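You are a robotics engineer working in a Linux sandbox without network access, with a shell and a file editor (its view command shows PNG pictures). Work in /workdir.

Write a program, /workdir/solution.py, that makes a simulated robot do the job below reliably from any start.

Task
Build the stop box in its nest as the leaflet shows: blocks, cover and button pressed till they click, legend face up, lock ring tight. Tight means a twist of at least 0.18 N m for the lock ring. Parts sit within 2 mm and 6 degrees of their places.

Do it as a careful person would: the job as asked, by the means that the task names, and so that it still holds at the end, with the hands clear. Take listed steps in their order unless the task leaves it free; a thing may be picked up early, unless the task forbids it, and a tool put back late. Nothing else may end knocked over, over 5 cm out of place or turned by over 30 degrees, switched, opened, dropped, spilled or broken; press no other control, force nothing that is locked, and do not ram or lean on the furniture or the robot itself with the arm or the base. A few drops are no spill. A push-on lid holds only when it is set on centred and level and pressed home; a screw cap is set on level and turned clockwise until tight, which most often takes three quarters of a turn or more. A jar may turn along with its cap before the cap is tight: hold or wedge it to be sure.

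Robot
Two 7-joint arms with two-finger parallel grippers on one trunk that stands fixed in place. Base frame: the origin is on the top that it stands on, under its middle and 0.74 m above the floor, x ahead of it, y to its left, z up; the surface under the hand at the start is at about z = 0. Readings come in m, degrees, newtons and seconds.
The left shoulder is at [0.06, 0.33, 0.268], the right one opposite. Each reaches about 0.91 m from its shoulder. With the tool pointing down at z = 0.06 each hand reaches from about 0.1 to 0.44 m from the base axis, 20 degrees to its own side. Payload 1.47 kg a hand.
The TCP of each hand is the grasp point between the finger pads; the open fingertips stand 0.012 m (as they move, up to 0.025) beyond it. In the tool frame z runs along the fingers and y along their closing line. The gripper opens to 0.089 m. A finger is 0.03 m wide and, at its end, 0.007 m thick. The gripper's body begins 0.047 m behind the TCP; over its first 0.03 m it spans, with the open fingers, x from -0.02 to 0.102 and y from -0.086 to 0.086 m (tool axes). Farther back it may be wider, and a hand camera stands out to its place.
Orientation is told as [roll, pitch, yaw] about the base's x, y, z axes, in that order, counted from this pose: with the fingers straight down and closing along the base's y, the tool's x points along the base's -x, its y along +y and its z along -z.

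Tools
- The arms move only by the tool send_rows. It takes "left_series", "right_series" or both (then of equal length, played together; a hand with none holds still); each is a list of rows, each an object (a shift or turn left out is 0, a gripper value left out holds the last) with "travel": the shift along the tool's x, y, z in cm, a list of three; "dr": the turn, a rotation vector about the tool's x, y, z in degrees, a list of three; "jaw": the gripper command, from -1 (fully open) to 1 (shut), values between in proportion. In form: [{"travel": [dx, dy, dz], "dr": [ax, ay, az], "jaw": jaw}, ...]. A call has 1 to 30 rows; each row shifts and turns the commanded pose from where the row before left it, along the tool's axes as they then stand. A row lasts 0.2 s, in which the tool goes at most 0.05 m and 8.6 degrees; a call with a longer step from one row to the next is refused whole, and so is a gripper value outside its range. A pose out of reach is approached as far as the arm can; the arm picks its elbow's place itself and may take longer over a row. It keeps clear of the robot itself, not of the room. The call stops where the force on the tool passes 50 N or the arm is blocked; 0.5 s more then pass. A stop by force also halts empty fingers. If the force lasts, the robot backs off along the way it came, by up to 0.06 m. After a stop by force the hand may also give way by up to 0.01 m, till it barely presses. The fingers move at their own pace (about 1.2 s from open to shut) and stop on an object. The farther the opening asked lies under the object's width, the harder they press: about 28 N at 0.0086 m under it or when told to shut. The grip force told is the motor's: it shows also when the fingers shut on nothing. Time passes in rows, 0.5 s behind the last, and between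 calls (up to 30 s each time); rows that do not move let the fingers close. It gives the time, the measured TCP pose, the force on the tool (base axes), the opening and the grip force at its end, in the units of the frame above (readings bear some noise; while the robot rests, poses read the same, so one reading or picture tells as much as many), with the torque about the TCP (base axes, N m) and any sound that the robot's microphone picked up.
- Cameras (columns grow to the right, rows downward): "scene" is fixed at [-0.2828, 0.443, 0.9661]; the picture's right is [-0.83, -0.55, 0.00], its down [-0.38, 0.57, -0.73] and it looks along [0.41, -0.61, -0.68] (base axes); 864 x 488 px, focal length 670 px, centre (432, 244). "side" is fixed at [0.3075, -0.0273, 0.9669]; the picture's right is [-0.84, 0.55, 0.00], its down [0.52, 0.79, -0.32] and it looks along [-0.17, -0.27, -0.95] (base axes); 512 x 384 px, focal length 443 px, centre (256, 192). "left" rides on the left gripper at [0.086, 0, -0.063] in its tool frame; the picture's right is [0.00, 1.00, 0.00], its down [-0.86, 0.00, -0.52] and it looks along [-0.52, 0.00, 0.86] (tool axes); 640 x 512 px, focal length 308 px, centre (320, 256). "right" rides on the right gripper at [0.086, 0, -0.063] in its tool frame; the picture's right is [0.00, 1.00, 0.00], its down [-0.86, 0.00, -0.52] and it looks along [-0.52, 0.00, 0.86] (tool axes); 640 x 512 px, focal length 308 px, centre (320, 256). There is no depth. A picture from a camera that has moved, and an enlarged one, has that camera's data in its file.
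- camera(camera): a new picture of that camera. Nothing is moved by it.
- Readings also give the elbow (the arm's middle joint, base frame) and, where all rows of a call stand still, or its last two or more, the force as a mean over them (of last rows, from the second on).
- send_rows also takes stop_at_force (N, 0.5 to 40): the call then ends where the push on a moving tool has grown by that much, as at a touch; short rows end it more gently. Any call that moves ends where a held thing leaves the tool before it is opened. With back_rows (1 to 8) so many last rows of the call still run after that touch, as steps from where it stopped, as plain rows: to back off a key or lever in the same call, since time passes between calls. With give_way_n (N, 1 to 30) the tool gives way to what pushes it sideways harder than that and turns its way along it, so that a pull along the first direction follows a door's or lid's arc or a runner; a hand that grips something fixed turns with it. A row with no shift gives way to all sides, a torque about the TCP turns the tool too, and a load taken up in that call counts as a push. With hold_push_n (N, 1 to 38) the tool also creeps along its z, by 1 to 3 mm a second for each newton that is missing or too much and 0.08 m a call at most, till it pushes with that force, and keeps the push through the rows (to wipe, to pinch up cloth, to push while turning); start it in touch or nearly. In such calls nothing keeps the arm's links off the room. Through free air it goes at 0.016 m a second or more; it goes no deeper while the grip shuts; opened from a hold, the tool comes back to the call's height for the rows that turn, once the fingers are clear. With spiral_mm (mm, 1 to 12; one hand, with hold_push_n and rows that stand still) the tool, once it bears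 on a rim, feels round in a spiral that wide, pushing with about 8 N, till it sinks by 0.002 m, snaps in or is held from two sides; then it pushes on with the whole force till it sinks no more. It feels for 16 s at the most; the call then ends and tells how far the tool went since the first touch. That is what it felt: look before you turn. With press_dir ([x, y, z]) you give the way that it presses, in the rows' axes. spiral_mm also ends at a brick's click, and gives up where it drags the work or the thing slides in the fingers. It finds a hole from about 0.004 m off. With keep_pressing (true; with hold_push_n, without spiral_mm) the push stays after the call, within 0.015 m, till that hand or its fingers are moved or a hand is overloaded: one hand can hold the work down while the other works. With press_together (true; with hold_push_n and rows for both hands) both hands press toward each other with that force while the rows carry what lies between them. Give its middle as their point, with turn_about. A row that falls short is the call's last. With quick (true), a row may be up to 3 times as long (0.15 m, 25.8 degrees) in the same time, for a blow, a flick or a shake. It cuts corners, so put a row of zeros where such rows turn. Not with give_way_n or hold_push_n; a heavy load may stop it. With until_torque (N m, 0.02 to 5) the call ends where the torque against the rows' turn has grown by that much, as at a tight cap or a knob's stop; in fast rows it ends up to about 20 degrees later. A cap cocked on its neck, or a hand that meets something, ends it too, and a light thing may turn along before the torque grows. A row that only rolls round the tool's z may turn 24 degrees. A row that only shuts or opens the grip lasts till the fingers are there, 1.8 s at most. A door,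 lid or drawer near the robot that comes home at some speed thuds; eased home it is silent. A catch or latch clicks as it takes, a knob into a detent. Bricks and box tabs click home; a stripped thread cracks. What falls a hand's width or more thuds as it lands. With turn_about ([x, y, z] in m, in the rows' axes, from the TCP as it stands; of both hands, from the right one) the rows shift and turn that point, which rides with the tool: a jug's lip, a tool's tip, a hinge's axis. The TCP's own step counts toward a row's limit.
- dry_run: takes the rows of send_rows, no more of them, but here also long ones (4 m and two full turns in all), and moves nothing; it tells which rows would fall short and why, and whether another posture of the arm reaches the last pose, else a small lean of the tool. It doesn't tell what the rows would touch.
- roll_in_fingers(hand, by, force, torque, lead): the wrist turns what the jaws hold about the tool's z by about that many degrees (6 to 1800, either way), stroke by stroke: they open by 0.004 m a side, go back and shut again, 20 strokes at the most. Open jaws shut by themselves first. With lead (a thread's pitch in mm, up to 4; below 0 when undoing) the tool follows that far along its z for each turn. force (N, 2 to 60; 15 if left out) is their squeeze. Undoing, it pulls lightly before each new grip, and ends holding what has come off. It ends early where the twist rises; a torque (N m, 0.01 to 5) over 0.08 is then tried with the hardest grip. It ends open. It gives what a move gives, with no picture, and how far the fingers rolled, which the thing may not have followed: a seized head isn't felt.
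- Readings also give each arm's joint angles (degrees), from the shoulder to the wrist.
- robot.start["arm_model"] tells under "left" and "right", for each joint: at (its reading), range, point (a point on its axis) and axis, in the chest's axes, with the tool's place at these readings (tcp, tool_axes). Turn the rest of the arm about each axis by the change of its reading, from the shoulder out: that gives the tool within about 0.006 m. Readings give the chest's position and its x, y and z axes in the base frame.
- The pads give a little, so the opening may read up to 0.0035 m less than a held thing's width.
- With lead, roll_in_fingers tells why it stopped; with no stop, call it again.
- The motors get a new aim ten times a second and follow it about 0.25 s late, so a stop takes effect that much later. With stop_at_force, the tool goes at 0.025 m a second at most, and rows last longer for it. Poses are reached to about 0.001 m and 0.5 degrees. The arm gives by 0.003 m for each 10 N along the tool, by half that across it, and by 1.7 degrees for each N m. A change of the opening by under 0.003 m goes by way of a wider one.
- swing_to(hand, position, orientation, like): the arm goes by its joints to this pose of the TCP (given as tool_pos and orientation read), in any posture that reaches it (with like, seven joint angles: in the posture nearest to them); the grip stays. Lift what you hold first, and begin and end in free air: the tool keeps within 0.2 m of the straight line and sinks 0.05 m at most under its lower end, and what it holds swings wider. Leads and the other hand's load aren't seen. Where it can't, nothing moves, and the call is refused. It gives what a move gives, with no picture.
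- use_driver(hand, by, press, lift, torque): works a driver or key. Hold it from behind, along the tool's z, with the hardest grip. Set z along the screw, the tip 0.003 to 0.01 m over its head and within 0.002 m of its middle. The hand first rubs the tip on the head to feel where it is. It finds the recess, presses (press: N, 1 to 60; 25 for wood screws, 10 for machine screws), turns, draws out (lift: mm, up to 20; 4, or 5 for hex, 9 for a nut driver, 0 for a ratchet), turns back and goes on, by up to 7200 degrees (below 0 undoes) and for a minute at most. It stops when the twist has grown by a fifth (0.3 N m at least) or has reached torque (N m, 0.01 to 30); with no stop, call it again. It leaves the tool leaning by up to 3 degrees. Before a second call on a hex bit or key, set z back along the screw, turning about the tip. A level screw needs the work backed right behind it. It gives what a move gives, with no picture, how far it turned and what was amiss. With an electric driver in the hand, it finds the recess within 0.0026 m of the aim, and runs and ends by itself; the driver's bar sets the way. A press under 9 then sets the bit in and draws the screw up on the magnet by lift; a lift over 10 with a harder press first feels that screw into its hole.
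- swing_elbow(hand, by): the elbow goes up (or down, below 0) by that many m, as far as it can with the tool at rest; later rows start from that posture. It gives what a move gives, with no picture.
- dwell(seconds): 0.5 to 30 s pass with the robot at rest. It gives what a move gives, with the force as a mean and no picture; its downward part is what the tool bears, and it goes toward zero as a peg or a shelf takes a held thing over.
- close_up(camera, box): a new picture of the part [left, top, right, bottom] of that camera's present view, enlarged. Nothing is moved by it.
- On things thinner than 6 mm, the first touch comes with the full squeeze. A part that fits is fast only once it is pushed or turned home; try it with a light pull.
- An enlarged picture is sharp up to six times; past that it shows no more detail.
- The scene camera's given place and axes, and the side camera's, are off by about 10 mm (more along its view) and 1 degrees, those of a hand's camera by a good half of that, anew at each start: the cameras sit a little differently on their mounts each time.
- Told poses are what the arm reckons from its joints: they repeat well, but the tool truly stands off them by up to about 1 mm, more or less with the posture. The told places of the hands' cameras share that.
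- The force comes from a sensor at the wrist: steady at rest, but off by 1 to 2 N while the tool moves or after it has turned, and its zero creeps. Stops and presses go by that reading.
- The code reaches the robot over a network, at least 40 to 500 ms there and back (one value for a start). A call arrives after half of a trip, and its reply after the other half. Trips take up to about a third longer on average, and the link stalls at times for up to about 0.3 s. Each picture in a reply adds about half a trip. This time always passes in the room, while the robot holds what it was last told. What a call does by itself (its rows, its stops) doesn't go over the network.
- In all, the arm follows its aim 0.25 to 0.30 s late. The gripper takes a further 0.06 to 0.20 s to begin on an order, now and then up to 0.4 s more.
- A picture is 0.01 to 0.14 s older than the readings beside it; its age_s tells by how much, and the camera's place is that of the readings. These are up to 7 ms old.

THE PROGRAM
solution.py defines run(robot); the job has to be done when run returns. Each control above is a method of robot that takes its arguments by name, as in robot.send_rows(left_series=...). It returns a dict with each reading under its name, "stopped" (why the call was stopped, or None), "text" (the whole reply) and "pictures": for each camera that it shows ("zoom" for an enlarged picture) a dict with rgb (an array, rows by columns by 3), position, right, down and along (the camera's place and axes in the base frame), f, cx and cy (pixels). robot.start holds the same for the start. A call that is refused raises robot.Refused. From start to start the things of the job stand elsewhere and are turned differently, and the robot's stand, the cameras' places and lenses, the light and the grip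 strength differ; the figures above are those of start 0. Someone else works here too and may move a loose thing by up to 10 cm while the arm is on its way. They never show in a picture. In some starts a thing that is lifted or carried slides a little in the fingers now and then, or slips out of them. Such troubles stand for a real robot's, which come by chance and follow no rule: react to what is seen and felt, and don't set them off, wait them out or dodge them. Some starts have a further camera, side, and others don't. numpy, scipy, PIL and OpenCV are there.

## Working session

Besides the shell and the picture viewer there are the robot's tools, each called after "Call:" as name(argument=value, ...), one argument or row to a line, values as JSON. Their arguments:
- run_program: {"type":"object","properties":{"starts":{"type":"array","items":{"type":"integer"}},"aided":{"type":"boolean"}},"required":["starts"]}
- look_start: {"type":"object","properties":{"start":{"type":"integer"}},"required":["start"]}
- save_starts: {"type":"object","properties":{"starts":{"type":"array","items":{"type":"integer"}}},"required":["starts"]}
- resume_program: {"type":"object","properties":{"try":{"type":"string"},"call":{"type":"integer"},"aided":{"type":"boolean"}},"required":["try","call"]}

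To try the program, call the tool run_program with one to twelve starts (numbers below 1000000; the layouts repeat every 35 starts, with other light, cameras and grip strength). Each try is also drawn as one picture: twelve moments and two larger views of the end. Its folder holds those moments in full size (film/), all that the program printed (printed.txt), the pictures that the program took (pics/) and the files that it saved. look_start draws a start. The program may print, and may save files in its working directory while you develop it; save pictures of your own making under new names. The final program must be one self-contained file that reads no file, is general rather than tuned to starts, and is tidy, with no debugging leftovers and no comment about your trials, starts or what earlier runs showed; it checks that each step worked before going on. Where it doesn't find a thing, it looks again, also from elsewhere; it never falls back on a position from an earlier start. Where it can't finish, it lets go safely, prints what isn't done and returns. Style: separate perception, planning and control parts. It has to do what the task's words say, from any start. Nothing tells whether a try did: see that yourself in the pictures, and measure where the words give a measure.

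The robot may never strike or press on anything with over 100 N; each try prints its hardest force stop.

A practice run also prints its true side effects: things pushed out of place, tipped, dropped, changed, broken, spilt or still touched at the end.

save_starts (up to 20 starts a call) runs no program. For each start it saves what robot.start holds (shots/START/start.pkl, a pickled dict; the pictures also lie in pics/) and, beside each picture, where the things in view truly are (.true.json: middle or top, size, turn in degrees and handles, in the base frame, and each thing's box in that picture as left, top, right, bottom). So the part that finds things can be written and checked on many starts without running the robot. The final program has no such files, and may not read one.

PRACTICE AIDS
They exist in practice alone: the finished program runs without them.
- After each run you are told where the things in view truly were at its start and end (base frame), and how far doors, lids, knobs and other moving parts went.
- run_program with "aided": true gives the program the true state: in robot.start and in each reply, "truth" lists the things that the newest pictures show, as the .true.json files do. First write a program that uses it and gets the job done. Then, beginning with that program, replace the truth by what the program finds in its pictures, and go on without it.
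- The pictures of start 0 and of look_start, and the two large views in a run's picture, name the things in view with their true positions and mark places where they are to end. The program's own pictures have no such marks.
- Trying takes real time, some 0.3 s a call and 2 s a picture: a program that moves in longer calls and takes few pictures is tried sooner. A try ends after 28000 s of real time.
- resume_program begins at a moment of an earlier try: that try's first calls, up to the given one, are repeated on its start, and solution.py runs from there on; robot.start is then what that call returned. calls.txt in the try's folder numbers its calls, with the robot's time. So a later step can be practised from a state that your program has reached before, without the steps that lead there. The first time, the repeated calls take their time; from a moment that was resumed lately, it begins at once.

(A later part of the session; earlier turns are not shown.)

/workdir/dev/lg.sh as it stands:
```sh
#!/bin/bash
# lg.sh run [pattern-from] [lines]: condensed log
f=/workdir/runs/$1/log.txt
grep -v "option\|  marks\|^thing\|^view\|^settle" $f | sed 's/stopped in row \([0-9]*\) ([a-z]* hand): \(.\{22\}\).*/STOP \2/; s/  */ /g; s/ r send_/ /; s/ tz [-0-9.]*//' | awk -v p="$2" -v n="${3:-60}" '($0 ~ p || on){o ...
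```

Call:
run_program(
  starts=[0,3,6,9,12,15,18,21,24,27,30,33],
  aided=true,
)

```text
start 0: the program ran to its end; ended at 903 s after 739 calls; force stops 0; side effects: none; picture: runs/074_start0/film.png
truly, at the start (base frame, m): cable gland middle [0.176, -0.045, 0.01], turned -157.0 degrees; legend plate middle [0.308, -0.06, 0.018], turned -90.0 degrees; stop box cover middle [0.198, -0.572, 0.031], turned 65.0 degrees; lock ring middle [0.346, -0.152, 0.005], turned 32.0 degrees; mushroom button middle [0.166, -0.233, 0.014], turned 140.0 degrees; red contact block middle [0.219, -0.1, 0.022], turned 74.0 degrees; green contact block middle [0.384, -0.247, 0.022], turned 71.0 degrees; red contact block middle [0.422, -0.38, 0.022], turned -62.0 degrees; leaflet middle [0.571, -0.2, 0.133], turned -89.0 degrees; stop box base middle [0.283, -0.365, 0.021], turned -90.0 degrees; worn brake disc middle [0.233, 0.09, 0.008], turned -80.0 degrees; leaflet middle [0.572, 0.295, 0.133], turned -90.0 degrees
truly, at the end (base frame, m): cable gland middle [0.283, -0.41, 0.025], turned -91.0 degrees; legend plate middle [0.283, -0.365, 0.064], turned -91.0 degrees; stop box cover middle [0.283, -0.365, 0.06], turned -1.0 degrees; lock ring middle [0.283, -0.365, 0.07], turned -46.0 degrees; mushroom button middle [0.283, -0.365, 0.093], turned 80.0 degrees; red contact block middle [0.283, -0.381, 0.032], turned -91.0 degrees; green contact block middle [0.283, -0.365, 0.032], turned -91.0 degrees; red contact block middle [0.283, -0.349, 0.032], turned 89.0 degrees; stop box base middle [0.283, -0.365, 0.021], turned -91.0 degrees; leaflet middle [0.571, -0.2, 0.133], turned -89.0 degrees
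Trying again: the red block slipped out of the fingers.
Trying again: the ring slipped out of the fingers.
Trying again: the button slipped out of the fingers.

start 3: the program ran to its end; ended at 888 s after 679 calls; force stops 0; side effects: none; picture: runs/074_start3/film.png
truly, at the start (base frame, m): cable gland middle [0.406, 0.225, 0.01], turned -121.0 degrees; legend plate middle [0.308, 0.19, 0.018], turned -90.0 degrees; stop box cover middle [0.288, -0.302, 0.031], turned -66.0 degrees; lock ring middle [0.315, -0.003, 0.005], turned -58.0 degrees; mushroom button middle [0.154, -0.127, 0.014], turned 129.0 degrees; red contact block middle [0.416, -0.138, 0.022], turned -142.0 degrees; green contact block middle [0.19, 0.045, 0.022], turned 174.0 degrees; red contact block middle [0.252, 0.154, 0.022], turned -20.0 degrees; leaflet middle [0.559, -0.116, 0.133], turned -91.0 degrees; stop box base middle [0.283, -0.115, 0.021], turned -90.0 degrees; safety goggles middle [0.468, -0.63, 0.257], turned -80.0 degrees; worn brake disc middle [0.233, 0.34, 0.008], turned -80.0 degrees; joint cover middle [0.273, 0.475, 0.083], turned -90.0 degrees
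truly, at the end (base frame, m): cable gland middle [0.282, -0.16, 0.025], turned -91.0 degrees; legend plate middle [0.283, -0.115, 0.064], turned -91.0 degrees; stop box cover middle [0.283, -0.115, 0.06], turned -91.0 degrees; lock ring middle [0.283, -0.115, 0.07], turned -65.0 degrees; mushroom button middle [0.283, -0.115, 0.093], turned 123.0 degrees; red contact block middle [0.283, -0.099, 0.032], turned 90.0 degrees; green contact block middle [0.283, -0.115, 0.032], turned 90.0 degrees; red contact block middle [0.283, -0.131, 0.032], turned 89.0 degrees; stop box base middle [0.283, -0.115, 0.021], turned -91.0 degrees; joint cover middle [0.273, 0.475, 0.083], turned -90.0 degrees; leaflet middle [0.559, -0.116, 0.133], turned -91.0 degrees; leaflet middle [0.572, 0.545, 0.133], turned -90.0 degrees; worn brake disc middle [0.233, 0.34, 0.008], turned -80.0 degrees
truly, parts that move: top tool cabinet drawer slides from 0 (shut) to 375 (open) mm: 0 at the start, 0 to 0 on the way, 0 at the end
Trying again: the red block slipped out of the fingers.
Trying again: the green block slipped out of the fingers.
Trying again: the ring slipped out of the fingers.
Trying again: the button slipped out of the fingers.

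start 6: the program ran to its end; ended at 897 s after 639 calls; force stops 0; side effects: none; picture: runs/074_start6/film.png
truly, at the start (base frame, m): cable gland middle [0.3, -0.476, 0.01], turned -141.0 degrees; legend plate middle [0.358, -0.06, 0.018], turned -90.0 degrees; stop box cover middle [0.416, -0.531, 0.031], turned 177.0 degrees; lock ring middle [0.443, -0.367, 0.005], turned 49.0 degrees; mushroom button middle [0.203, -0.612, 0.014], turned 114.0 degrees; red contact block middle [0.413, -0.2, 0.022], turned 102.0 degrees; green contact block middle [0.187, -0.25, 0.022], turned 130.0 degrees; red contact block middle [0.255, -0.28, 0.022], turned -97.0 degrees; worn brake disc middle [0.283, 0.09, 0.008], turned -80.0 degrees; joint cover middle [0.323, 0.225, 0.083], turned -90.0 degrees; top tool cabinet drawer middle [0.416, -1.03, 0.123], slid to 0.0 (shut 0.0, open 0.375); leaflet middle [0.625, -0.328, 0.133], turned -91.0 degrees; stop box base middle [0.333, -0.365, 0.021], turned -90.0 degrees
truly, at the end (base frame, m): cable gland middle [0.332, -0.41, 0.025], turned -91.0 degrees; legend plate middle [0.333, -0.365, 0.064], turned -90.0 degrees; stop box cover middle [0.333, -0.365, 0.06], turned 89.0 degrees; lock ring middle [0.333, -0.365, 0.07], turned 176.0 degrees; mushroom button middle [0.333, -0.365, 0.093], turned 54.0 degrees; red contact block middle [0.333, -0.349, 0.032], turned 89.0 degrees; green contact block middle [0.333, -0.365, 0.032], turned 89.0 degrees; red contact block middle [0.333, -0.381, 0.032], turned 89.0 degrees; stop box base middle [0.333, -0.365, 0.021], turned -91.0 degrees; leaflet middle [0.625, -0.328, 0.133], turned -91.0 degrees; joint cover middle [0.323, 0.225, 0.083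], turned -90.0 degrees
truly, parts that move: top tool cabinet drawer slides from 0 (shut) to 375 (open) mm: 0 at the start, 0 to 0 on the way, 0 at the end
Trying again: the red block slipped out of the fingers.
Trying again: the red block slipped out of the fingers.
Trying again: the green block slipped out of the fingers.
Trying again: the button slipped out of the fingers.

start 9: the program ran to its end; ended at 973 s after 676 calls; force stops 0; side effects: none; picture: runs/074_start9/film.png
truly, at the start (base frame, m): cable gland middle [0.442, -0.08, 0.01], turned 76.0 degrees; legend plate middle [0.358, -0.06, 0.018], turned -90.0 degrees; stop box cover middle [0.45, -0.286, 0.031], turned -155.0 degrees; lock ring middle [0.224, -0.451, 0.005], turned -79.0 degrees; mushroom button middle [0.281, -0.191, 0.014], turned -26.0 degrees; red contact block middle [0.314, -0.292, 0.022], turned 145.0 degrees; green contact block middle [0.438, -0.174, 0.022], turned -172.0 degrees; red contact block middle [0.157, 0.002, 0.022], turned 58.0 degrees; stop box base middle [0.333, -0.365, 0.021], turned -90.0 degrees; leaflet middle [0.626, -0.357, 0.133], turned -87.0 degrees; joint cover middle [0.323, 0.225, 0.083], turned -90.0 degrees; worn brake disc middle [0.283, 0.09, 0.008], turned -80.0 degrees; leaflet middle [0.622, 0.295, 0.133], turned -90.0 degrees
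truly, at the end (base frame, m): cable gland middle [0.333, -0.409, 0.025], turned -90.0 degrees; legend plate middle [0.334, -0.365, 0.064], turned -91.0 degrees; stop box cover middle [0.333, -0.365, 0.06], turned -90.0 degrees; lock ring middle [0.333, -0.365, 0.07], turned -57.0 degrees; mushroom button middle [0.333, -0.365, 0.093], turned -56.0 degrees; red contact block middle [0.333, -0.349, 0.032], turned -90.0 degrees; green contact block middle [0.333, -0.365, 0.032], turned -90.0 degrees; red contact block middle [0.333, -0.381, 0.032], turned -90.0 degrees; stop box base middle [0.333, -0.365, 0.021], turned -90.0 degrees; leaflet middle [0.626, -0.357, 0.133], turned -87.0 degrees; joint cover middle [0.323, 0.225, 0.083], turned -90.0 degrees
Trying again: the fingers did not get hold of the gland.
Trying again: the gland does not sit in the fingers as it should.
Trying again: the cover slipped out of the fingers.
Trying again: the legend slipped out of the fingers.
Trying again: the button slipped out of the fingers.

start 12: the program ran to its end; ended at 930 s after 794 calls; force stops 0; side effects: none; picture: runs/074_start12/film.png
truly, at the start (base frame, m): cable gland middle [0.36, -0.203, 0.01], turned -150.0 degrees; legend plate middle [0.358, -0.06, 0.018], turned -90.0 degrees; stop box cover middle [0.234, -0.465, 0.031], turned 171.0 degrees; lock ring middle [0.128, -0.477, 0.005], turned -71.0 degrees; mushroom button middle [0.422, -0.552, 0.014], turned -167.0 degrees; red contact block middle [0.217, -0.388, 0.022], turned -161.0 degrees; green contact block middle [0.457, -0.335, 0.022], turned 81.0 degrees; red contact block middle [0.24, -0.186, 0.022], turned -2.0 degrees; worn brake disc middle [0.283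, 0.09, 0.008], turned -80.0 degrees; leaflet middle [0.631, -0.334, 0.133], turned -91.0 degrees; joint cover middle [0.323, 0.225, 0.083], turned -90.0 degrees; stop box base middle [0.333, -0.365, 0.021], turned -90.0 degrees; leaflet middle [0.622, 0.295, 0.133], turned -90.0 degrees; safety goggles middle [0.518, -0.88, 0.257], turned -80.0 degrees
truly, at the end (base frame, m): cable gland middle [0.333, -0.41, 0.025], turned -90.0 degrees; legend plate middle [0.333, -0.365, 0.064], turned -90.0 degrees; stop box cover middle [0.333, -0.365, 0.06], turned -180.0 degrees; lock ring middle [0.333, -0.365, 0.07], turned 11.0 degrees; mushroom button middle [0.332, -0.365, 0.093], turned 146.0 degrees; red contact block middle [0.333, -0.349, 0.032], turned -90.0 degrees; green contact block middle [0.333, -0.365, 0.032], turned -90.0 degrees; red contact block middle [0.333, -0.381, 0.032], turned -90.0 degrees; stop box base middle [0.333, -0.365, 0.021], turned -90.0 degrees; leaflet middle [0.631, -0.334, 0.133], turned -91.0 degrees; joint cover middle [0.323, 0.225, 0.083], turned -90.0 degrees
truly, parts that move: second tool cabinet drawer slides from 0 (shut) to 375 (open) mm: 0 at the start, 0 to 0 on the way, 0 at the end; top tool cabinet drawer slides from 0 (shut) to 375 (open) mm: 0 at the start, 0 to 0 on the way, 0 at the end; third tool cabinet drawer slides from 0 (shut) to 375 (open) mm: 0 at the start, 0 to 0 on the way, 0 at the end
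Trying again: the green block slipped out of the fingers.
Trying again: the legend slipped out of the fingers.
Trying again: the button slipped out of the fingers.

start 15: the program ran to its end; ended at 787 s after 644 calls; force stops 0; side effects: none; picture: runs/074_start15/film.png
truly, at the start (base frame, m): cable gland middle [0.309, -0.196, 0.01], turned 89.0 degrees; legend plate middle [0.308, 0.19, 0.018], turned -90.0 degrees; stop box cover middle [0.291, -0.301, 0.031], turned 26.0 degrees; lock ring middle [0.393, -0.151, 0.005], turned -153.0 degrees; mushroom button middle [0.225, 0.033, 0.014], turned -46.0 degrees; red contact block middle [0.204, 0.138, 0.022], turned 72.0 degrees; green contact block middle [0.373, -0.057, 0.022], turned -167.0 degrees; red contact block middle [0.277, 0.271, 0.022], turned -37.0 degrees; safety goggles middle [0.468, -0.63, 0.257], turned -80.0 degrees; leaflet middle [0.567, -0.142, 0.133], turned -92.0 degrees; stop box base middle [0.283, -0.115, 0.021], turned -90.0 degrees; top tool cabinet drawer middle [0.366, -0.78, 0.123], slid to 0.0 (shut 0.0, open 0.375)
truly, at the end (base frame, m): cable gland middle [0.283, -0.16, 0.025], turned -91.0 degrees; legend plate middle [0.283, -0.115, 0.064], turned -92.0 degrees; stop box cover middle [0.283, -0.115, 0.06], turned -1.0 degrees; lock ring middle [0.283, -0.115, 0.07], turned 154.0 degrees; mushroom button middle [0.283, -0.115, 0.093], turned -59.0 degrees; red contact block middle [0.283, -0.099, 0.032], turned -90.0 degrees; green contact block middle [0.283, -0.115, 0.032], turned 89.0 degrees; red contact block middle [0.283, -0.131, 0.032], turned 89.0 degrees; stop box base middle [0.283, -0.115, 0.021], turned -91.0 degrees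; joint cover middle [0.273, 0.475, 0.083], turned -90.0 degrees; leaflet middle [0.567, -0.142, 0.133], turned -92.0 degrees; leaflet middle [0.572, 0.545, 0.133], turned -90.0 degrees; worn brake disc middle [0.233, 0.34, 0.008], turned -80.0 degrees
truly, parts that move: top tool cabinet drawer slides from 0 (shut) to 375 (open) mm: 0 at the start, 0 to 0 on the way, 0 at the end
Trying again: the green block slipped out of the fingers.
Trying again: the gland slipped out of the fingers.
Trying again: the legend slipped out of the fingers.

start 18: the program ran to its end; ended at 852 s after 703 calls; force stops 0; side effects: none; picture: runs/074_start18/film.png
truly, at the start (base frame, m): cable gland middle [0.205, -0.295, 0.01], turned 9.0 degrees; legend plate middle [0.358, -0.06, 0.018], turned -90.0 degrees; stop box cover middle [0.335, -0.228, 0.031], turned -144.0 degrees; lock ring middle [0.206, -0.371, 0.005], turned 134.0 degrees; mushroom button middle [0.463, -0.231, 0.014], turned 23.0 degrees; red contact block middle [0.477, -0.145, 0.022], turned -29.0 degrees; green contact block middle [0.516, 0.023, 0.022], turned 73.0 degrees; red contact block middle [0.197, -0.24, 0.022], turned 22.0 degrees; stop box base middle [0.333, -0.365, 0.021], turned -90.0 degrees; joint cover middle [0.323, 0.225, 0.083], turned -90.0 degrees; leaflet middle [0.623, -0.289, 0.133], turned -90.0 degrees; worn brake disc middle [0.283, 0.09, 0.008], turned -80.0 degrees; leaflet middle [0.622, 0.295, 0.133], turned -90.0 degrees
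truly, at the end (base frame, m): cable gland middle [0.333, -0.41, 0.025], turned -91.0 degrees; legend plate middle [0.333, -0.365, 0.064], turned -91.0 degrees; stop box cover middle [0.333, -0.365, 0.06], turned 179.0 degrees; lock ring middle [0.333, -0.365, 0.07], turned 172.0 degrees; mushroom button middle [0.333, -0.365, 0.093], turned -157.0 degrees; red contact block middle [0.333, -0.349, 0.032], turned 89.0 degrees; green contact block middle [0.333, -0.365, 0.032], turned 89.0 degrees; red contact block middle [0.333, -0.381, 0.032], turned -91.0 degrees; stop box base middle [0.333, -0.365, 0.021], turned -91.0 degrees; leaflet middle [0.623, -0.289, 0.133], turned -90.0 degrees; joint cover middle [0.323, 0.225, 0.083], turned -90.0 degrees
Trying again: the red block slipped out of the fingers.
Trying again: the gland slipped out of the fingers.
Trying again: the ring slipped out of the fingers.

start 21: the program ran to its end; ended at 1601 s after 965 calls; force stops 0; side effects: none; picture: runs/074_start21/film.png
truly, at the start (base frame, m): cable gland middle [0.366, -0.209, 0.01], turned -144.0 degrees; legend plate middle [0.358, -0.06, 0.018], turned -90.0 degrees; stop box cover middle [0.281, -0.231, 0.031], turned 18.0 degrees; lock ring middle [0.414, -0.472, 0.005], turned 12.0 degrees; mushroom button middle [0.23, -0.54, 0.014], turned 77.0 degrees; red contact block middle [0.21, -0.404, 0.022], turned 30.0 degrees; green contact block middle [0.128, -0.063, 0.022], turned 173.0 degrees; red contact block middle [0.296, -0.086, 0.022], turned -33.0 degrees; leaflet middle [0.611, -0.235, 0.133], turned -92.0 degrees; stop box base middle [0.333, -0.365, 0.021], turned -90.0 degrees; joint cover middle [0.323, 0.225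, 0.083], turned -90.0 degrees; leaflet middle [0.622, 0.295, 0.133], turned -90.0 degrees; worn brake disc middle [0.283, 0.09, 0.008], turned -80.0 degrees; safety goggles middle [0.518, -0.88, 0.257], turned -80.0 degrees
truly, at the end (base frame, m): cable gland middle [0.333, -0.41, 0.025], turned -91.0 degrees; legend plate middle [0.333, -0.365, 0.064], turned -91.0 degrees; stop box cover middle [0.333, -0.365, 0.06], turned -1.0 degrees; lock ring middle [0.333, -0.365, 0.07], turned 2.0 degrees; mushroom button middle [0.333, -0.365, 0.093], turned -94.0 degrees; red contact block middle [0.333, -0.381, 0.032], turned -91.0 degrees; green contact block middle [0.333, -0.365, 0.032], turned 89.0 degrees; red contact block middle [0.333, -0.349, 0.032], turned 89.0 degrees; stop box base middle [0.333, -0.365, 0.021], turned -91.0 degrees; leaflet middle [0.611, -0.235, 0.133], turned -92.0 degrees; joint cover middle [0.323, 0.225, 0.083], turned -90.0 degrees
Trying again: the red block slipped out of the fingers.
Trying again: the fingers did not get hold of the red block.
Trying again: the fingers did not get hold of the red block.
Trying again: the red block slipped out of the fingers.
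Trying again: the fingers did not get hold of the gland.
Trying again: the gland slipped out of the fingers.
Trying again: the ring slipped out of the fingers.
Trying again: the button slipped out of the fingers.

start 24: the program ran to its end; ended at 796 s after 610 calls; force stops 0; side effects: none; picture: runs/074_start24/film.png
truly, at the start (base frame, m): cable gland middle [0.307, -0.228, 0.01], turned 163.0 degrees; legend plate middle [0.358, -0.06, 0.018], turned -90.0 degrees; stop box cover middle [0.407, -0.513, 0.031], turned -76.0 degrees; lock ring middle [0.394, -0.218, 0.005], turned 175.0 degrees; mushroom button middle [0.212, -0.249, 0.014], turned 91.0 degrees; red contact block middle [0.227, -0.079, 0.022], turned 54.0 degrees; green contact block middle [0.169, -0.112, 0.022], turned 36.0 degrees; red contact block middle [0.38, -0.134, 0.022], turned 45.0 degrees; worn brake disc middle [0.283, 0.09, 0.008], turned -80.0 degrees; joint cover middle [0.323, 0.225, 0.083], turned -90.0 degrees; stop box base middle [0.333, -0.365, 0.021], turned -90.0 degrees; leaflet middle [0.595, -0.274, 0.133], turned -93.0 degrees
truly, at the end (base frame, m): cable gland middle [0.332, -0.41, 0.025], turned -91.0 degrees; legend plate middle [0.333, -0.365, 0.064], turned -91.0 degrees; stop box cover middle [0.333, -0.365, 0.06], turned -1.0 degrees; lock ring middle [0.333, -0.365, 0.07], turned 105.0 degrees; mushroom button middle [0.333, -0.365, 0.093], turned 56.0 degrees; red contact block middle [0.333, -0.381, 0.032], turned -91.0 degrees; green contact block middle [0.333, -0.365, 0.032], turned -91.0 degrees; red contact block middle [0.333, -0.349, 0.032], turned -91.0 degrees; stop box base middle [0.333, -0.365,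 0.021], turned -91.0 degrees; leaflet middle [0.595, -0.274, 0.133], turned -93.0 degrees; joint cover middle [0.323, 0.225, 0.083], turned -90.0 degrees
Trying again: the red block slipped out of the fingers.
Trying again: the cover slipped out of the fingers.
Trying again: the ring slipped out of the fingers.

start 27: the program ran to its end; ended at 3739 s after 2605 calls; force stops 0; side effects: none; picture: runs/074_start27/film.png
truly, at the start (base frame, m): cable gland middle [0.352, -0.132, 0.01], turned 5.0 degrees; legend plate middle [0.258, 0.14, 0.018], turned -90.0 degrees; stop box cover middle [0.084, -0.166, 0.031], turned -146.0 degrees; lock ring middle [0.342, -0.207, 0.005], turned -93.0 degrees; mushroom button middle [0.28, -0.065, 0.014], turned -7.0 degrees; red contact block middle [0.342, -0.063, 0.022], turned 30.0 degrees; green contact block middle [0.103, 0.005, 0.022], turned 18.0 degrees; red contact block middle [-0.019, 0.169, 0.022], turned -12.0 degrees; safety goggles middle [0.418, -0.68, 0.257], turned -80.0 degrees; leaflet middle [0.523, -0.019, 0.133], turned -93.0 degrees; top tool cabinet drawer middle [0.316, -0.83, 0.123], slid to 0.0 (shut 0.0, open 0.375); stop box base middle [0.233, -0.165, 0.021], turned -90.0 degrees; second tool cabinet drawer middle [0.316, -0.83, 0.015], slid to 0.0 (shut 0.0, open 0.375)
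truly, at the end (base frame, m): cable gland middle [0.232, -0.206, 0.023], turned -92.0 degrees; legend plate middle [0.234, -0.17, 0.069], turned -89.0 degrees; stop box cover middle [0.234, -0.169, 0.065], turned 178.0 degrees; lock ring middle [0.234, -0.172, 0.084], turned -14.0 degrees; mushroom button middle [0.28, -0.065, 0.014], turned -7.0 degrees; red contact block middle [0.233, -0.179, 0.035], turned 88.0 degrees; green contact block middle [0.234, -0.164, 0.038], turned -92.0 degrees; red contact block middle [0.235, -0.148, 0.041], turned 88.0 degrees; stop box base middle [0.234, -0.161, 0.027], turned -92.0 degrees; joint cover middle [0.223, 0.425, 0.083], turned -90.0 degrees; leaflet middle [0.522, 0.495, 0.133], turned -90.0 degrees; leaflet middle [0.523, -0.019, 0.133], turned -93.0 degrees
truly, parts that move: top tool cabinet drawer slides from 0 (shut) to 375 (open) mm: 0 at the start, 0 to 0 on the way, 0 at the end; second tool cabinet drawer slides from 0 (shut) to 375 (open) mm: 0 at the start, 0 to 0 on the way, 0 at the end
Trying again: the red block slipped out of the fingers.
Trying again: the red block slipped out of the fingers.
Trying again: the gland slipped out of the fingers.
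Trying again: the cover slipped out of the fingers.
Trying again: the ring slipped out of the fingers.
Trying again: the fingers did not get hold of the ring.
Trying again: the fingers did not get hold of the ring.
Trying again: the fingers did not get hold of the ring.
Trying again: the fingers did not get hold of the ring.
Trying again: the fingers did not get hold of the ring.
Trying again: the fingers did not get hold of the ring.
Trying again: the fingers did not get hold of the ring.
Trying again: the fingers did not get hold of the ring.
Trying again: the fingers did not get hold of the ring.
Trying again: the fingers did not get hold of the ring.
Trying again: the fingers did not get hold of the ring.
Trying again: the fingers did not get hold of the ring.
Trying again: the fingers did not get hold of the ring.
Trying again: the fingers did not get hold of the ring.
Trying again: the fingers did not get hold of the ring.
Trying again: the fingers did not get hold of the ring.
Trying again: the fingers did not get hold of the ring.
Trying again: the fingers did not get hold of the ring.
Trying again: the fingers did not get hold of the ring.
Trying again: the fingers did not get hold of the ring.
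Trying again: the fingers did not get hold of the ring.
Trying again: the fingers did not get hold of the ring.
Trying again: the fingers did not get hold of the ring.
Stopped: the ring could not be fitted. Not done: ring, button.

start 30: the program ran to its end; ended at 1275 s after 1007 calls; force stops 0; side effects: none; picture: runs/074_start30/film.png
truly, at the start (base frame, m): cable gland middle [0.286, -0.21, 0.01], turned -60.0 degrees; legend plate middle [0.258, -0.06, 0.018], turned -90.0 degrees; stop box cover middle [0.188, -0.518, 0.031], turned -105.0 degrees; lock ring middle [0.329, -0.456, 0.005], turned -134.0 degrees; mushroom button middle [0.164, -0.247, 0.014], turned 138.0 degrees; red contact block middle [0.076, -0.161, 0.022], turned 153.0 degrees; green contact block middle [0.404, -0.089, 0.022], turned 158.0 degrees; red contact block middle [0.218, -0.149, 0.022], turned 54.0 degrees; leaflet middle [0.501, -0.393, 0.133], turned -97.0 degrees; leaflet middle [0.522, 0.295, 0.133], turned -90.0 degrees; worn brake disc middle [0.183, 0.09, 0.008], turned -80.0 degrees; stop box base middle [0.233, -0.365, 0.021], turned -90.0 degrees; joint cover middle [0.223, 0.225, 0.083], turned -90.0 degrees; safety goggles middle [0.418, -0.88, 0.257], turned -80.0 degrees
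truly, at the end (base frame, m): cable gland middle [0.233, -0.409, 0.025], turned -90.0 degrees; legend plate middle [0.233, -0.364, 0.064], turned -90.0 degrees; stop box cover middle [0.233, -0.365, 0.06], turned -90.0 degrees; lock ring middle [0.233, -0.365, 0.07], turned 97.0 degrees; mushroom button middle [0.233, -0.364, 0.093], turned 78.0 degrees; red contact block middle [0.233, -0.349, 0.032], turned -90.0 degrees; green contact block middle [0.233, -0.365, 0.032], turned -90.0 degrees; red contact block middle [0.233, -0.381, 0.032], turned -90.0 degrees; stop box base middle [0.233, -0.365, 0.021], turned -90.0 degrees; leaflet middle [0.501, -0.393, 0.133], turned -97.0 degrees; joint cover middle [0.223, 0.225, 0.083], turned -90.0 degrees; leaflet middle [0.522, 0.295, 0.133], turned -90.0 degrees
Trying again: the green block slipped out of the fingers.
Trying again: the gland is no longer where it was.
Trying again: the legend slipped out of the fingers.
Trying again: the ring slipped out of the fingers.
Trying again: the thread of the ring did not catch.

start 33: the program ran to its end; ended at 985 s after 799 calls; force stops 0; side effects: none; picture: runs/074_start33/film.png
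truly, at the start (base frame, m): cable gland middle [0.472, -0.423, 0.01], turned 76.0 degrees; legend plate middle [0.358, -0.06, 0.018], turned -90.0 degrees; stop box cover middle [0.373, -0.515, 0.031], turned -145.0 degrees; lock ring middle [0.196, -0.293, 0.005], turned -33.0 degrees; mushroom button middle [0.378, -0.276, 0.014], turned -73.0 degrees; red contact block middle [0.268, -0.275, 0.022], turned 135.0 degrees; green contact block middle [0.123, -0.239, 0.022], turned -2.0 degrees; red contact block middle [0.32, -0.123, 0.022], turned 33.0 degrees; worn brake disc middle [0.283, 0.09, 0.008], turned -80.0 degrees; joint cover middle [0.323, 0.225, 0.083], turned -90.0 degrees; leaflet middle [0.622, -0.315, 0.133], turned -90.0 degrees; stop box base middle [0.333, -0.365, 0.021], turned -90.0 degrees; safety goggles middle [0.518, -0.88, 0.257], turned -80.0 degrees; leaflet middle [0.622, 0.295, 0.133], turned -90.0 degrees
truly, at the end (base frame, m): cable gland middle [0.333, -0.41, 0.025], turned -91.0 degrees; legend plate middle [0.333, -0.365, 0.064], turned -92.0 degrees; stop box cover middle [0.333, -0.365, 0.06], turned -91.0 degrees; lock ring middle [0.333, -0.365, 0.07], turned -66.0 degrees; mushroom button middle [0.333, -0.365, 0.093], turned -167.0 degrees; red contact block middle [0.333, -0.349, 0.032], turned 89.0 degrees; green contact block middle [0.333, -0.365, 0.032], turned -91.0 degrees; red contact block middle [0.333, -0.381, 0.032], turned -90.0 degrees; stop box base middle [0.333, -0.365, 0.021], turned -91.0 degrees; leaflet middle [0.622, -0.315, 0.133], turned -90.0 degrees; joint cover middle [0.323, 0.225, 0.083], turned -90.0 degrees
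Trying again: the red block slipped out of the fingers.
Trying again: the gland slipped out of the fingers.
Trying again: the gland slipped out of the fingers.
Trying again: the cover slipped out of the fingers.
Trying again: the ring slipped out of the fingers.
```

```bash
cd /workdir; dev/lg.sh 074_start27 "^STEP ring" 150 | grep -v " r swing" | cut -c1-160
```

```text
STEP ring
GRASP ring right [ 343.55 -207. 0. 0. ] lean 0 tool [ 343.55 -207. 26.44 -30. ] tilt 0 32.8 47.8 True cost -14
 794.3  1 [ 231.4 -166.3 149.9 45.1] F [-0.4 -0.1 -0.4] gap 70.7 0.1 J [-46 0 167 -1]
 795.8  1 [ 231.9 -166. 149.8 45.2] F [-0.1 0. -0.2] gap 47.5 0.0 J [-45 0 167 -1]
 799.5  3 [ 343.8 -207.6 81.2 -30. ] F [-0.2 0.5 0.1] gap 47.5 0.1 J [-15 2 160 52]
fit ring [ 0.14 0.21 -0. -0. -0. 0. ] 0.98
truth ring err [-0.31 0.2 -0. ] yaw 93.0 tilt 0 lean 0.0 [0.0, 0.01]
 801.7 r dwell 0 [ 343.8 -207.7 81.3 -30. ] F [0.1 0.1 0.1] gap 47.5 0.0 J [-15 1 160 52]
 802.6  1 [ 342.1 -207.1 81.1 -30. ] F [-0.1 0. 0.1] gap 47.5 0.1 J [-16 2 161 52]
 805.5  11 [ 342.4 -207.6 25.8 -30. ] F [ 0. -0.1 0.3] gap 47.5 0.1 J [ -4 2 162 53]
 807.0  1 [ 342.5 -207.6 26. -30. ] F [ 0.1 -0.1 0.4] gap 32.8 25.9 J [ -4 2 162 53]
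 808.2  3 [ 342.3 -207.5 31.7 -30. ] F [-0.1 0.2 -0.3] gap 32.8 26.4 J [ -5 2 162 52]
 809.9  5 [ 341.9 -207.7 81.4 -30. ] F [ 0. -0.1 -0.4] gap 32.8 26.4 J [-16 2 161 52]
 811.4  3 [ 341.8 -207.8 149.8 -30. ] F [ 0. 0. -0.3] gap 32.8 26.2 J [-26 2 156 52]
FAULT ring [ 233.8 -164.9 149.8 45.2]
 815.4  3 [ 221.4 -176.7 153.5 52.5] F [ 0.1 0.1 -0.2] gap 39.3 0.0 J [-59 6 174 1]
 816.3  1 [ 221.4 -176.8 153.5 52.5] F [ 0.1 0.1 -0.3] gap 39.3 0.0 J [-59 6 174 1]
 817.1  1 [ 221.4 -176.8 153.5 52.5] F [-0.1 0. -0.1] gap 39.3 0.0 J [-59 6 174 1]
 818.8  1 [ 221.4 -176.8 153.4 52.5] F [ 0.1 0.1 -0.3] gap 0.0 21.2 J [-59 6 174 1]
 819.6  1 [ 221.4 -176.8 153.4 52.5] F [ 0.1 0. -0.4] gap 0.0 21.7 J [-59 6 174 1]
 821.1  1 [ 221.4 -176.8 153.4 52.5] F [-0.1 -0.1 -0.5] gap 36.7 0.2 J [-59 6 174 1]
SLIPPED ring
MISHAP the ring slipped out of the fingers
LEAD ring [ 232.97 -164.81 79. ]
 823.3  1 [ 221.4 -176.8 153.3 52.5] F [0.1 0. 0.1] gap 88.7 0.0 J [-59 6 174 1]
locate ring 1.13 flat 0.11 [ 232.11 -166.24 82.71] lean 49.4 0.0
LEAD ring [ 265.82 -128.81 3. ]
 851.8  3 [ 265.3 -116. 92.4 -89.9] F [ 0. 0. -0.1] gap 88.7 0.1 J [-16 5 157 143]
 853.3  3 [ 265.2 -116.2 150.3 -89.9] F [ 0.2 0.1 -0.2] gap 88.7 0.1 J [-24 3 152 142]
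locate ring 0.74 flat 0.01 [ 232.46 -170.25 88.66] lean 96.8 90.0
LEAD ring [-10.78 -42.76 3. ]
locate ring 0.73 flat 0.43 [ 7.34 -38.32 57.66] lean 26.6 90.0
LEAD ring [ 59.96 -17.24 31. ]
locate ring 0.77 flat 0.26 [52.41 17.85 56.43] lean 42.7 90.0
LEAD ring [ 200.58 -135.98 3. ]
 905.8  3 [ 194.2 -125.3 91.9 -60. ] F [ 0.1 0. -0.3] gap 88.7 0.0 J [-30 5 168 126]
 907.4  3 [ 194.2 -125.3 149.9 -60. ] F [ 0. 0.3 -0.4] gap 88.7 0.0 J [-38 4 163 124]
locate ring 0.56 flat 0.72 [ 194.98 -125.89 5.3 ] lean 4.9 90.0
LEAD ring [ 266.69 -194.79 7. ]
 932.9  3 [ 277.2 -201. 95.8 150. ] F [ 0.1 0.4 -0.3] gap 88.7 0.0 J [ -28 -2 166 -130]
locate ring 1.03 flat 0.06 [ 232.92 -167.26 78.68] lean 66.5 90.0
LEAD ring [ 232.92 -167.26 78.68]
 938.1  3 [ 277.2 -200.8 150.5 150. ] F [-0.1 0.3 -0.3] gap 88.7 0.0 J [ -36 -2 161 -128]
locate ring 1.20 flat 0.10 [ 231.44 -167.53 80.99] lean 27.6 0.0
LEAD ring [ 193.58 -196.01 11. ]
locate ring 1.08 flat 0.71 [ 209.15 -203.55 14.81] lean 71.6 90.0
LEAD ring [33.75 -2.56 3. ]
 987.7  2 [ 82.2 81.6 260.7 59.9] F [ 0.2 0.3 -0.1] gap 88.7 0.0 J [ 7 4 102 21]
 992.2  3 [111. -47.2 193.6 150. ] F [0. 0.3 0.2] gap 88.7 0.0 J [ -38 0 158 -103]
locate ring 0.69 flat 0.15 [50.44 18.19 58.89] lean 29.9 0.0
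LEAD ring [ 24.23 -47.39 27. ]
TIGHT ROUTE 7 1.5397030586648155
 1006.3  7 [121.5 -47.5 400.3 0. ] F [-0.3 0. -0.4] gap 88.7 0.1 J [-27 0 116 61]
 1014.4  8 [ -19.8 -124.2 217.3 59.9] F [-0.4 0.2 -0.4] gap 88.7 0.0 J [-67 -2 169 84]
TIGHT ROUTE 0 0
NO ROUTE [ -20.14 -124.24 217.29 60. ] [ 72.83 36.79 235.45 60. ]
TIGHT ROUTE 0 0
NO ROUTE [ -20.14 -124.24 217.29 60. ] [ 72.83 36.79 235.45 60. ]
locate ring 1.03 flat 0.54 [ 17.12 -36.99 63.28] lean 65.6 90.0
LEAD ring [ 229.37 -235.71 27. ]
 1035.6  6 [ 229.9 -223.7 115.8 -90. ] F [ 0.1 0. -0.5] gap 88.7 0.1 J [-46 4 173 130]
 1037.0  2 [ 230.1 -223.4 150.2 -89.9] F [ 0.2 0.2 -0.6] gap 88.7 0.0 J [-51 3 169 130]
 1045.2  2 [ 241.1 -242.4 116.4 149.7] F [ 0.1 0.3 -0.5] gap 88.7 0.0 J [ -46 -4 172 -132]
locate ring 0.75 flat 0.82 [ 203.38 -189.69 10.46] lean 92.6 90.0
 1050.5  4 [ 240.8 -242.4 200.3 149.7] F [ 0. 0.2 -0.5] gap 88.7 0.0 J [ -54 -3 162 -130]
LEAD ring [ 442.53 -184.98 43. ]
 1059.5  4 [ 443.4 -282.1 251.2 -90.1] F [-0.1 -0.2 -0.1] gap 88.7 0.0 J [-16 1 132 73]
locate ring 1.04 flat 0.65 [ 442.03 -180.52 42.82] lean 89.0 90.0
LEAD ring [438.81 -35.83 31. ]
 1080.6  2 [361.3 -80.2 260. 29.9] F [-0.1 0.2 -0.4] gap 88.7 0.1 J [-34 1 151 16]
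 1084.2  1 [354.6 12.9 239. 150. ] F [0.5 0.4 0. ] gap 88.7 0.1 J [ -4 3 122 -77]
locate ring 0.94 flat 0.80 [441.12 -35.95 29.08] lean 75.1 90.0
LEAD ring [ 171.38 -471.07 7. ]
refused 2 [ 171.38 -271.81 244.47 90. ] [ 64.39 -44.28 -0. 153.05 -16.95 107.6 -25.43]
refused 1 [ 171.38 -271.81 244.47 90. ] [ 64.39 -44.28 -0. 153.05 -16.95 107.6 -25.43]
refused 0 [ 171.38 -271.81 244.47 90. ] [ 64.39 -44.28 -0. 153.05 -16.95 107.6 -25.43]
 1102.6  1 [ 208.1 -269. 260.1 75.1] F [ 0.2 0.4 -0.4] gap 88.7 0.2 J [-35 1 145 -25]
refused 2 [ 171.38 -271.81 260. 90. ] [ 64.63 -44.6 0. 150.71 -17.07 110.21 -26.03]
refused 1 [ 171.38 -271.81 260. 90. ] [ 64.63 -44.6 0. 150.71 -17.07 110.21 -26.03]
refused 0 [ 171.38 -271.81 260. 90. ] [ 64.63 -44.6 0. 150.71 -17.07 110.21 -26.03]
locate ring 0.63 flat 0.60 [ 204.29 -466.13 38.82] lean 64.3 90.0
LEAD ring [-6.2 15.54 3. ]
```

```bash
cd /workdir; dev/lg.sh 074_start27 "^STEP ring" 2000 | grep -v " r swing" | awk '/^GRASP ring/{n++} n>=2' | head -60 | cut -c1-165; grep -n "^view\|^locate\|^LEAD" runs/074_start27/log.txt | awk '/LEAD ring/{on=1} on' | head -40 | tr '\n' ' ' | cut -c1-1500
```

```text
GRASP ring right [ 233.75 -167.72 76.56 -175.23] lean 28 tool [ 224.32 -167.49 105.18 -10.58] tilt 3 32.8 48.8 False cost 23
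 1244.3  1 [250.4 285.7 240.6 150. ] F [-0.1 0.5 -0.3] gap 48.8 0.1 J [ 34 -1 76 -103]
 1252.2 r dwell 0 [ 223.4 -169.9 160.3 -10.7] F [0. 0.2 0. ] gap 48.8 0.0 J [-52 -3 169 55]
 1253.2  1 [ 223.4 -169.9 160.3 -10.7] F [ 0.2 -0.1 0. ] gap 48.8 0.0 J [-52 -3 169 55]
 1256.3  12 [ 224. -167.2 105. -10.7] F [-0.1 -0.2 -0.2] gap 48.8 0.0 J [-43 -3 175 54]
 1257.7  1 [ 223.8 -167.3 104.5 -10.7] F [-0.2 -0.4 -0.3] gap 32.8 25.3 J [-43 -3 175 54]
 1259.0  3 [ 223.8 -167.5 109.6 -10.7] F [ 0.1 0. -2.1] gap 32.8 25.2 J [-44 -3 174 54]
 1260.6 r dwell 0 [ 223.8 -167.5 110. -10.7] F [ 0.1 0. -1.9] gap 32.8 24.9 J [-45 -3 174 54]
HEAVY 1.7999999999999998 1.0875
 1261.5  1 [ 224.5 -167.1 112.1 -10.7] F [-0.1 0.1 -2.2] gap 32.8 25.4 J [-45 -3 174 54]
 1263.1 r dwell 0 [ 224.5 -167.2 112.1 -10.7] F [-0.1 0.1 -2. ] gap 32.8 25.7 J [-45 -3 174 54]
NOT FREE
 1264.3  3 [ 224.6 -167.1 112. -10.7] F [ 0.1 -0.1 -2. ] gap 32.8 25.6 J [-44 -3 174 54] STOP the force on the tool 
 1265.5  1 [ 223.8 -167.4 111.9 -10.7] F [0.3 0.1 0.2] gap 48.8 0.0 J [-45 -2 174 54]
 1267.0  4 [ 223.3 -170.5 159.8 -10.7] F [ 0.3 0. -0.4] gap 48.8 0.0 J [-52 -2 169 54]
MISHAP the fingers did not get hold of the ring
LEAD ring [ 232.97 -164.81 79. ]
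 1269.2  1 [ 223.3 -170.5 159.6 -10.7] F [ 0.2 0.1 -0.1] gap 88.7 0.1 J [-52 -2 169 54]
locate ring 1.21 flat 0.09 [ 232.85 -170.47 83.99] lean 54.1 0.0
LEAD ring [44.9 -7.97 3. ]
locate ring 0.76 flat 0.19 [50.71 19.07 54.09] lean 41.4 90.0
LEAD ring [ 266.97 -196.52 11. ]
 1319.2  2 [ 276.8 -203.1 100.5 150. ] F [ 0. 0.2 -0.1] gap 88.7 0.1 J [ -29 -2 166 -130]
locate ring 1.18 flat 0.03 [ 231.19 -169.59 88.67] lean 57.4 0.0
LEAD ring [ 231.19 -169.59 88.67]
 1324.2  2 [ 277.1 -202.8 149.9 150. ] F [ 0. 0.2 -0.2] gap 88.7 0.0 J [ -36 -2 161 -128]
locate ring 1.24 flat 0.13 [ 232.95 -170.73 84.28] lean 44.2 90.0
LEAD ring [ 196.5 -136.5 3. ]
 1349.5  3 [ 190. -125.2 92. -59.9] F [0. 0.4 0. ] gap 88.7 0.0 J [-30 5 168 127]
 1351.0  3 [ 190.1 -125.4 150.2 -59.9] F [0.1 0.3 0. ] gap 88.7 0.0 J [-39 3 163 125]
locate ring 0.60 flat 0.59 [ 210.15 -139.16 4.55] lean 2.2 0.0
LEAD ring [196.35 270.9 7. ]
NO REACH [196.35 270.9 157. 30. ]
NO REACH [ 196.35 270.9 157. -150. ]
 1368.6  2 [280.6 222.5 259.8 -30.2] F [ 0. -0.1 0.3] gap 88.7 0.0 J [23 0 84 82]
LEAD ring [ 193.5 -195.82 11. ]
locate ring 0.97 flat 0.81 [ 208.25 -203.86 19.56] lean 73.6 90.0
LEAD ring [ 186.02 -214.81 3. ]
locate ring 0.61 flat 0.65 [ 205.65 -202.83 16.35] lean 90.5 90.0
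LEAD ring [ 265.94 -135.21 3. ]
locate ring 0.76 flat 0.01 [ 232.32 -171.99 88.78] lean 104.7 90.0
LEAD ring [ 37.61 -40.72 31. ]
locate ring 0.88 flat 0.40 [ 25.11 -35.1 67.63] lean 55.4 90.0
LEAD ring [ 228.44 -239.92 31. ]
 1455.0  6 [ 228.2 -227.7 120. -90.1] F [ 0. 0.5 -0.4] gap 88.7 0.2 J [-49 4 173 129]
 1456.3  2 [ 228.6 -227.8 150.2 -90.1] F [ 0. 0.5 -0.2] gap 88.7 0.1 J [-52 2 169 129]
 1464.6  2 [ 238.7 -246.3 119.9 150. ] F [ 0.4 0.3 -0.2] gap 88.7 0.1 J [ -48 -4 172 -132]
locate ring 0.99 flat 1.09 [ 205.9 -189.63 3.01] lean 1.4 0.0
LEAD ring [ 206.16 -189.56 5. ]
 1469.6  2 [ 239.2 -246. 150.5 150. ] F [0.6 0.3 0. ] gap 88.7 0.0 J [ -51 -4 169 -131]
locate ring 1.19 flat 0.04 [ 232.48 -170.34 83.47] lean 56.4 90.0
LEAD ring [ 440.75 -184.25 43. ]
 1495.3  4 [ 440.7 -281.4 250.9 -90. ] F [ 0.2 0.3 -0.4] gap 88.7 0.1 J [-16 1 132 72]
locate ring 1.01 flat 0.65 [ 442.77 -181.41 41.33] lean 103.6 90.0
LEAD ring [437.72 -36.94 31. ]
 1514.9  2 [361.1 -81.6 259.8 30. ] F [-0.1 0.4 -0.4] gap 88.7 0.0 J [-34 1 151 16]
 1518.5  1 [353.4 11.5 240. 150. ] F [0.1 0.3 0.1] gap 88.7 0.0 J [ -4 2 123 -77]
locate ring 0.93 flat 0.78 [441.31 -36.15 30.11] lean 105.1 90.0
LEAD ring [ 172.25 -474.15 7. ]
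refused 2 [ 172.25 -274.88 244.47 90. ] [ 63.92 -44.89 -0. 153.39 -17.25 107.72 -25.96]
922:LEAD ring [ 232.97 -164.81   79.  ] 925:view 68 927:view 69 929:view 70 958:locate ring 1.13 flat 0.11 [ 232.11 -166.24   82.71] lean 49.4 0.0 960:view 71 962:view 72 963:LEAD ring [ 265.82 -128.81    3.  ] 966:view 73 969:view 74 971:view 75 991:locate ring 0.74 flat 0.01 [ 232.46 -170.25   88.66] lean 96.8 90.0 993:view 76 994:LEAD ring [-10.78 -42.76   3.  ] 996:view 77 998:view 78 1001:view 79 1021:locate ring 0.73 flat 0.43 [  7.34 -38.32  57.66] lean 26.6 90.0 1023:view 80 1024:LEAD ring [ 59.96 -17.24  31.  ] 1026:view 81 1028:view 82 1030:view 83 1050:locate ring 0.77 flat 0.26 [52.41 17.85 56.43] lean 42.7 90.0 1051:LEAD ring [ 200.58 -135.98    3.  ] 1054:view 84 1057:view 85 1059:view 86 1079:locate ring 0.56 flat 0.72 [ 194.98 -125.89    5.3 ] lean 4.9 90.0 1080:LEAD ring [ 266.69 -194.79    7.  ] 1082:view 87 1084:view 88 1087:view 89 1107:locate ring 1.03 flat 0.06 [ 232.92 -167.26   78.68] lean 66.5 90.0 1108:LEAD ring [ 232.92 -167.26   78.68] 1111:view 90 1113:view 91 1115:view 92 1144:locate ring 1.20 flat 0.10 [ 231.44 -167.53   80.99] lean 27.6 0.0 1146:view 93 
```

```bash
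cd /workdir; ls; wc -l src/*.py; ls runs | tail -15
```

```text
__pycache__
dev
pics
runs
shots
solution.py
src
start0
tmp
   125 src/00_head.py
   152 src/10_shapes.py
   224 src/20_view.py
   138 src/25_kinds.py
    99 src/30_find.py
    53 src/35_room.py
   162 src/36_measure.py
   221 src/37_locate.py
    81 src/40_chain.py
   342 src/45_plan.py
   153 src/50_arm.py
   355 src/60_hands.py
   315 src/70_job.py
  2420 total
071_start269
072_start269
073_start269
074_start0
074_start12
074_start15
074_start18
074_start21
074_start24
074_start27
074_start3
074_start30
074_start33
074_start6
074_start9
```

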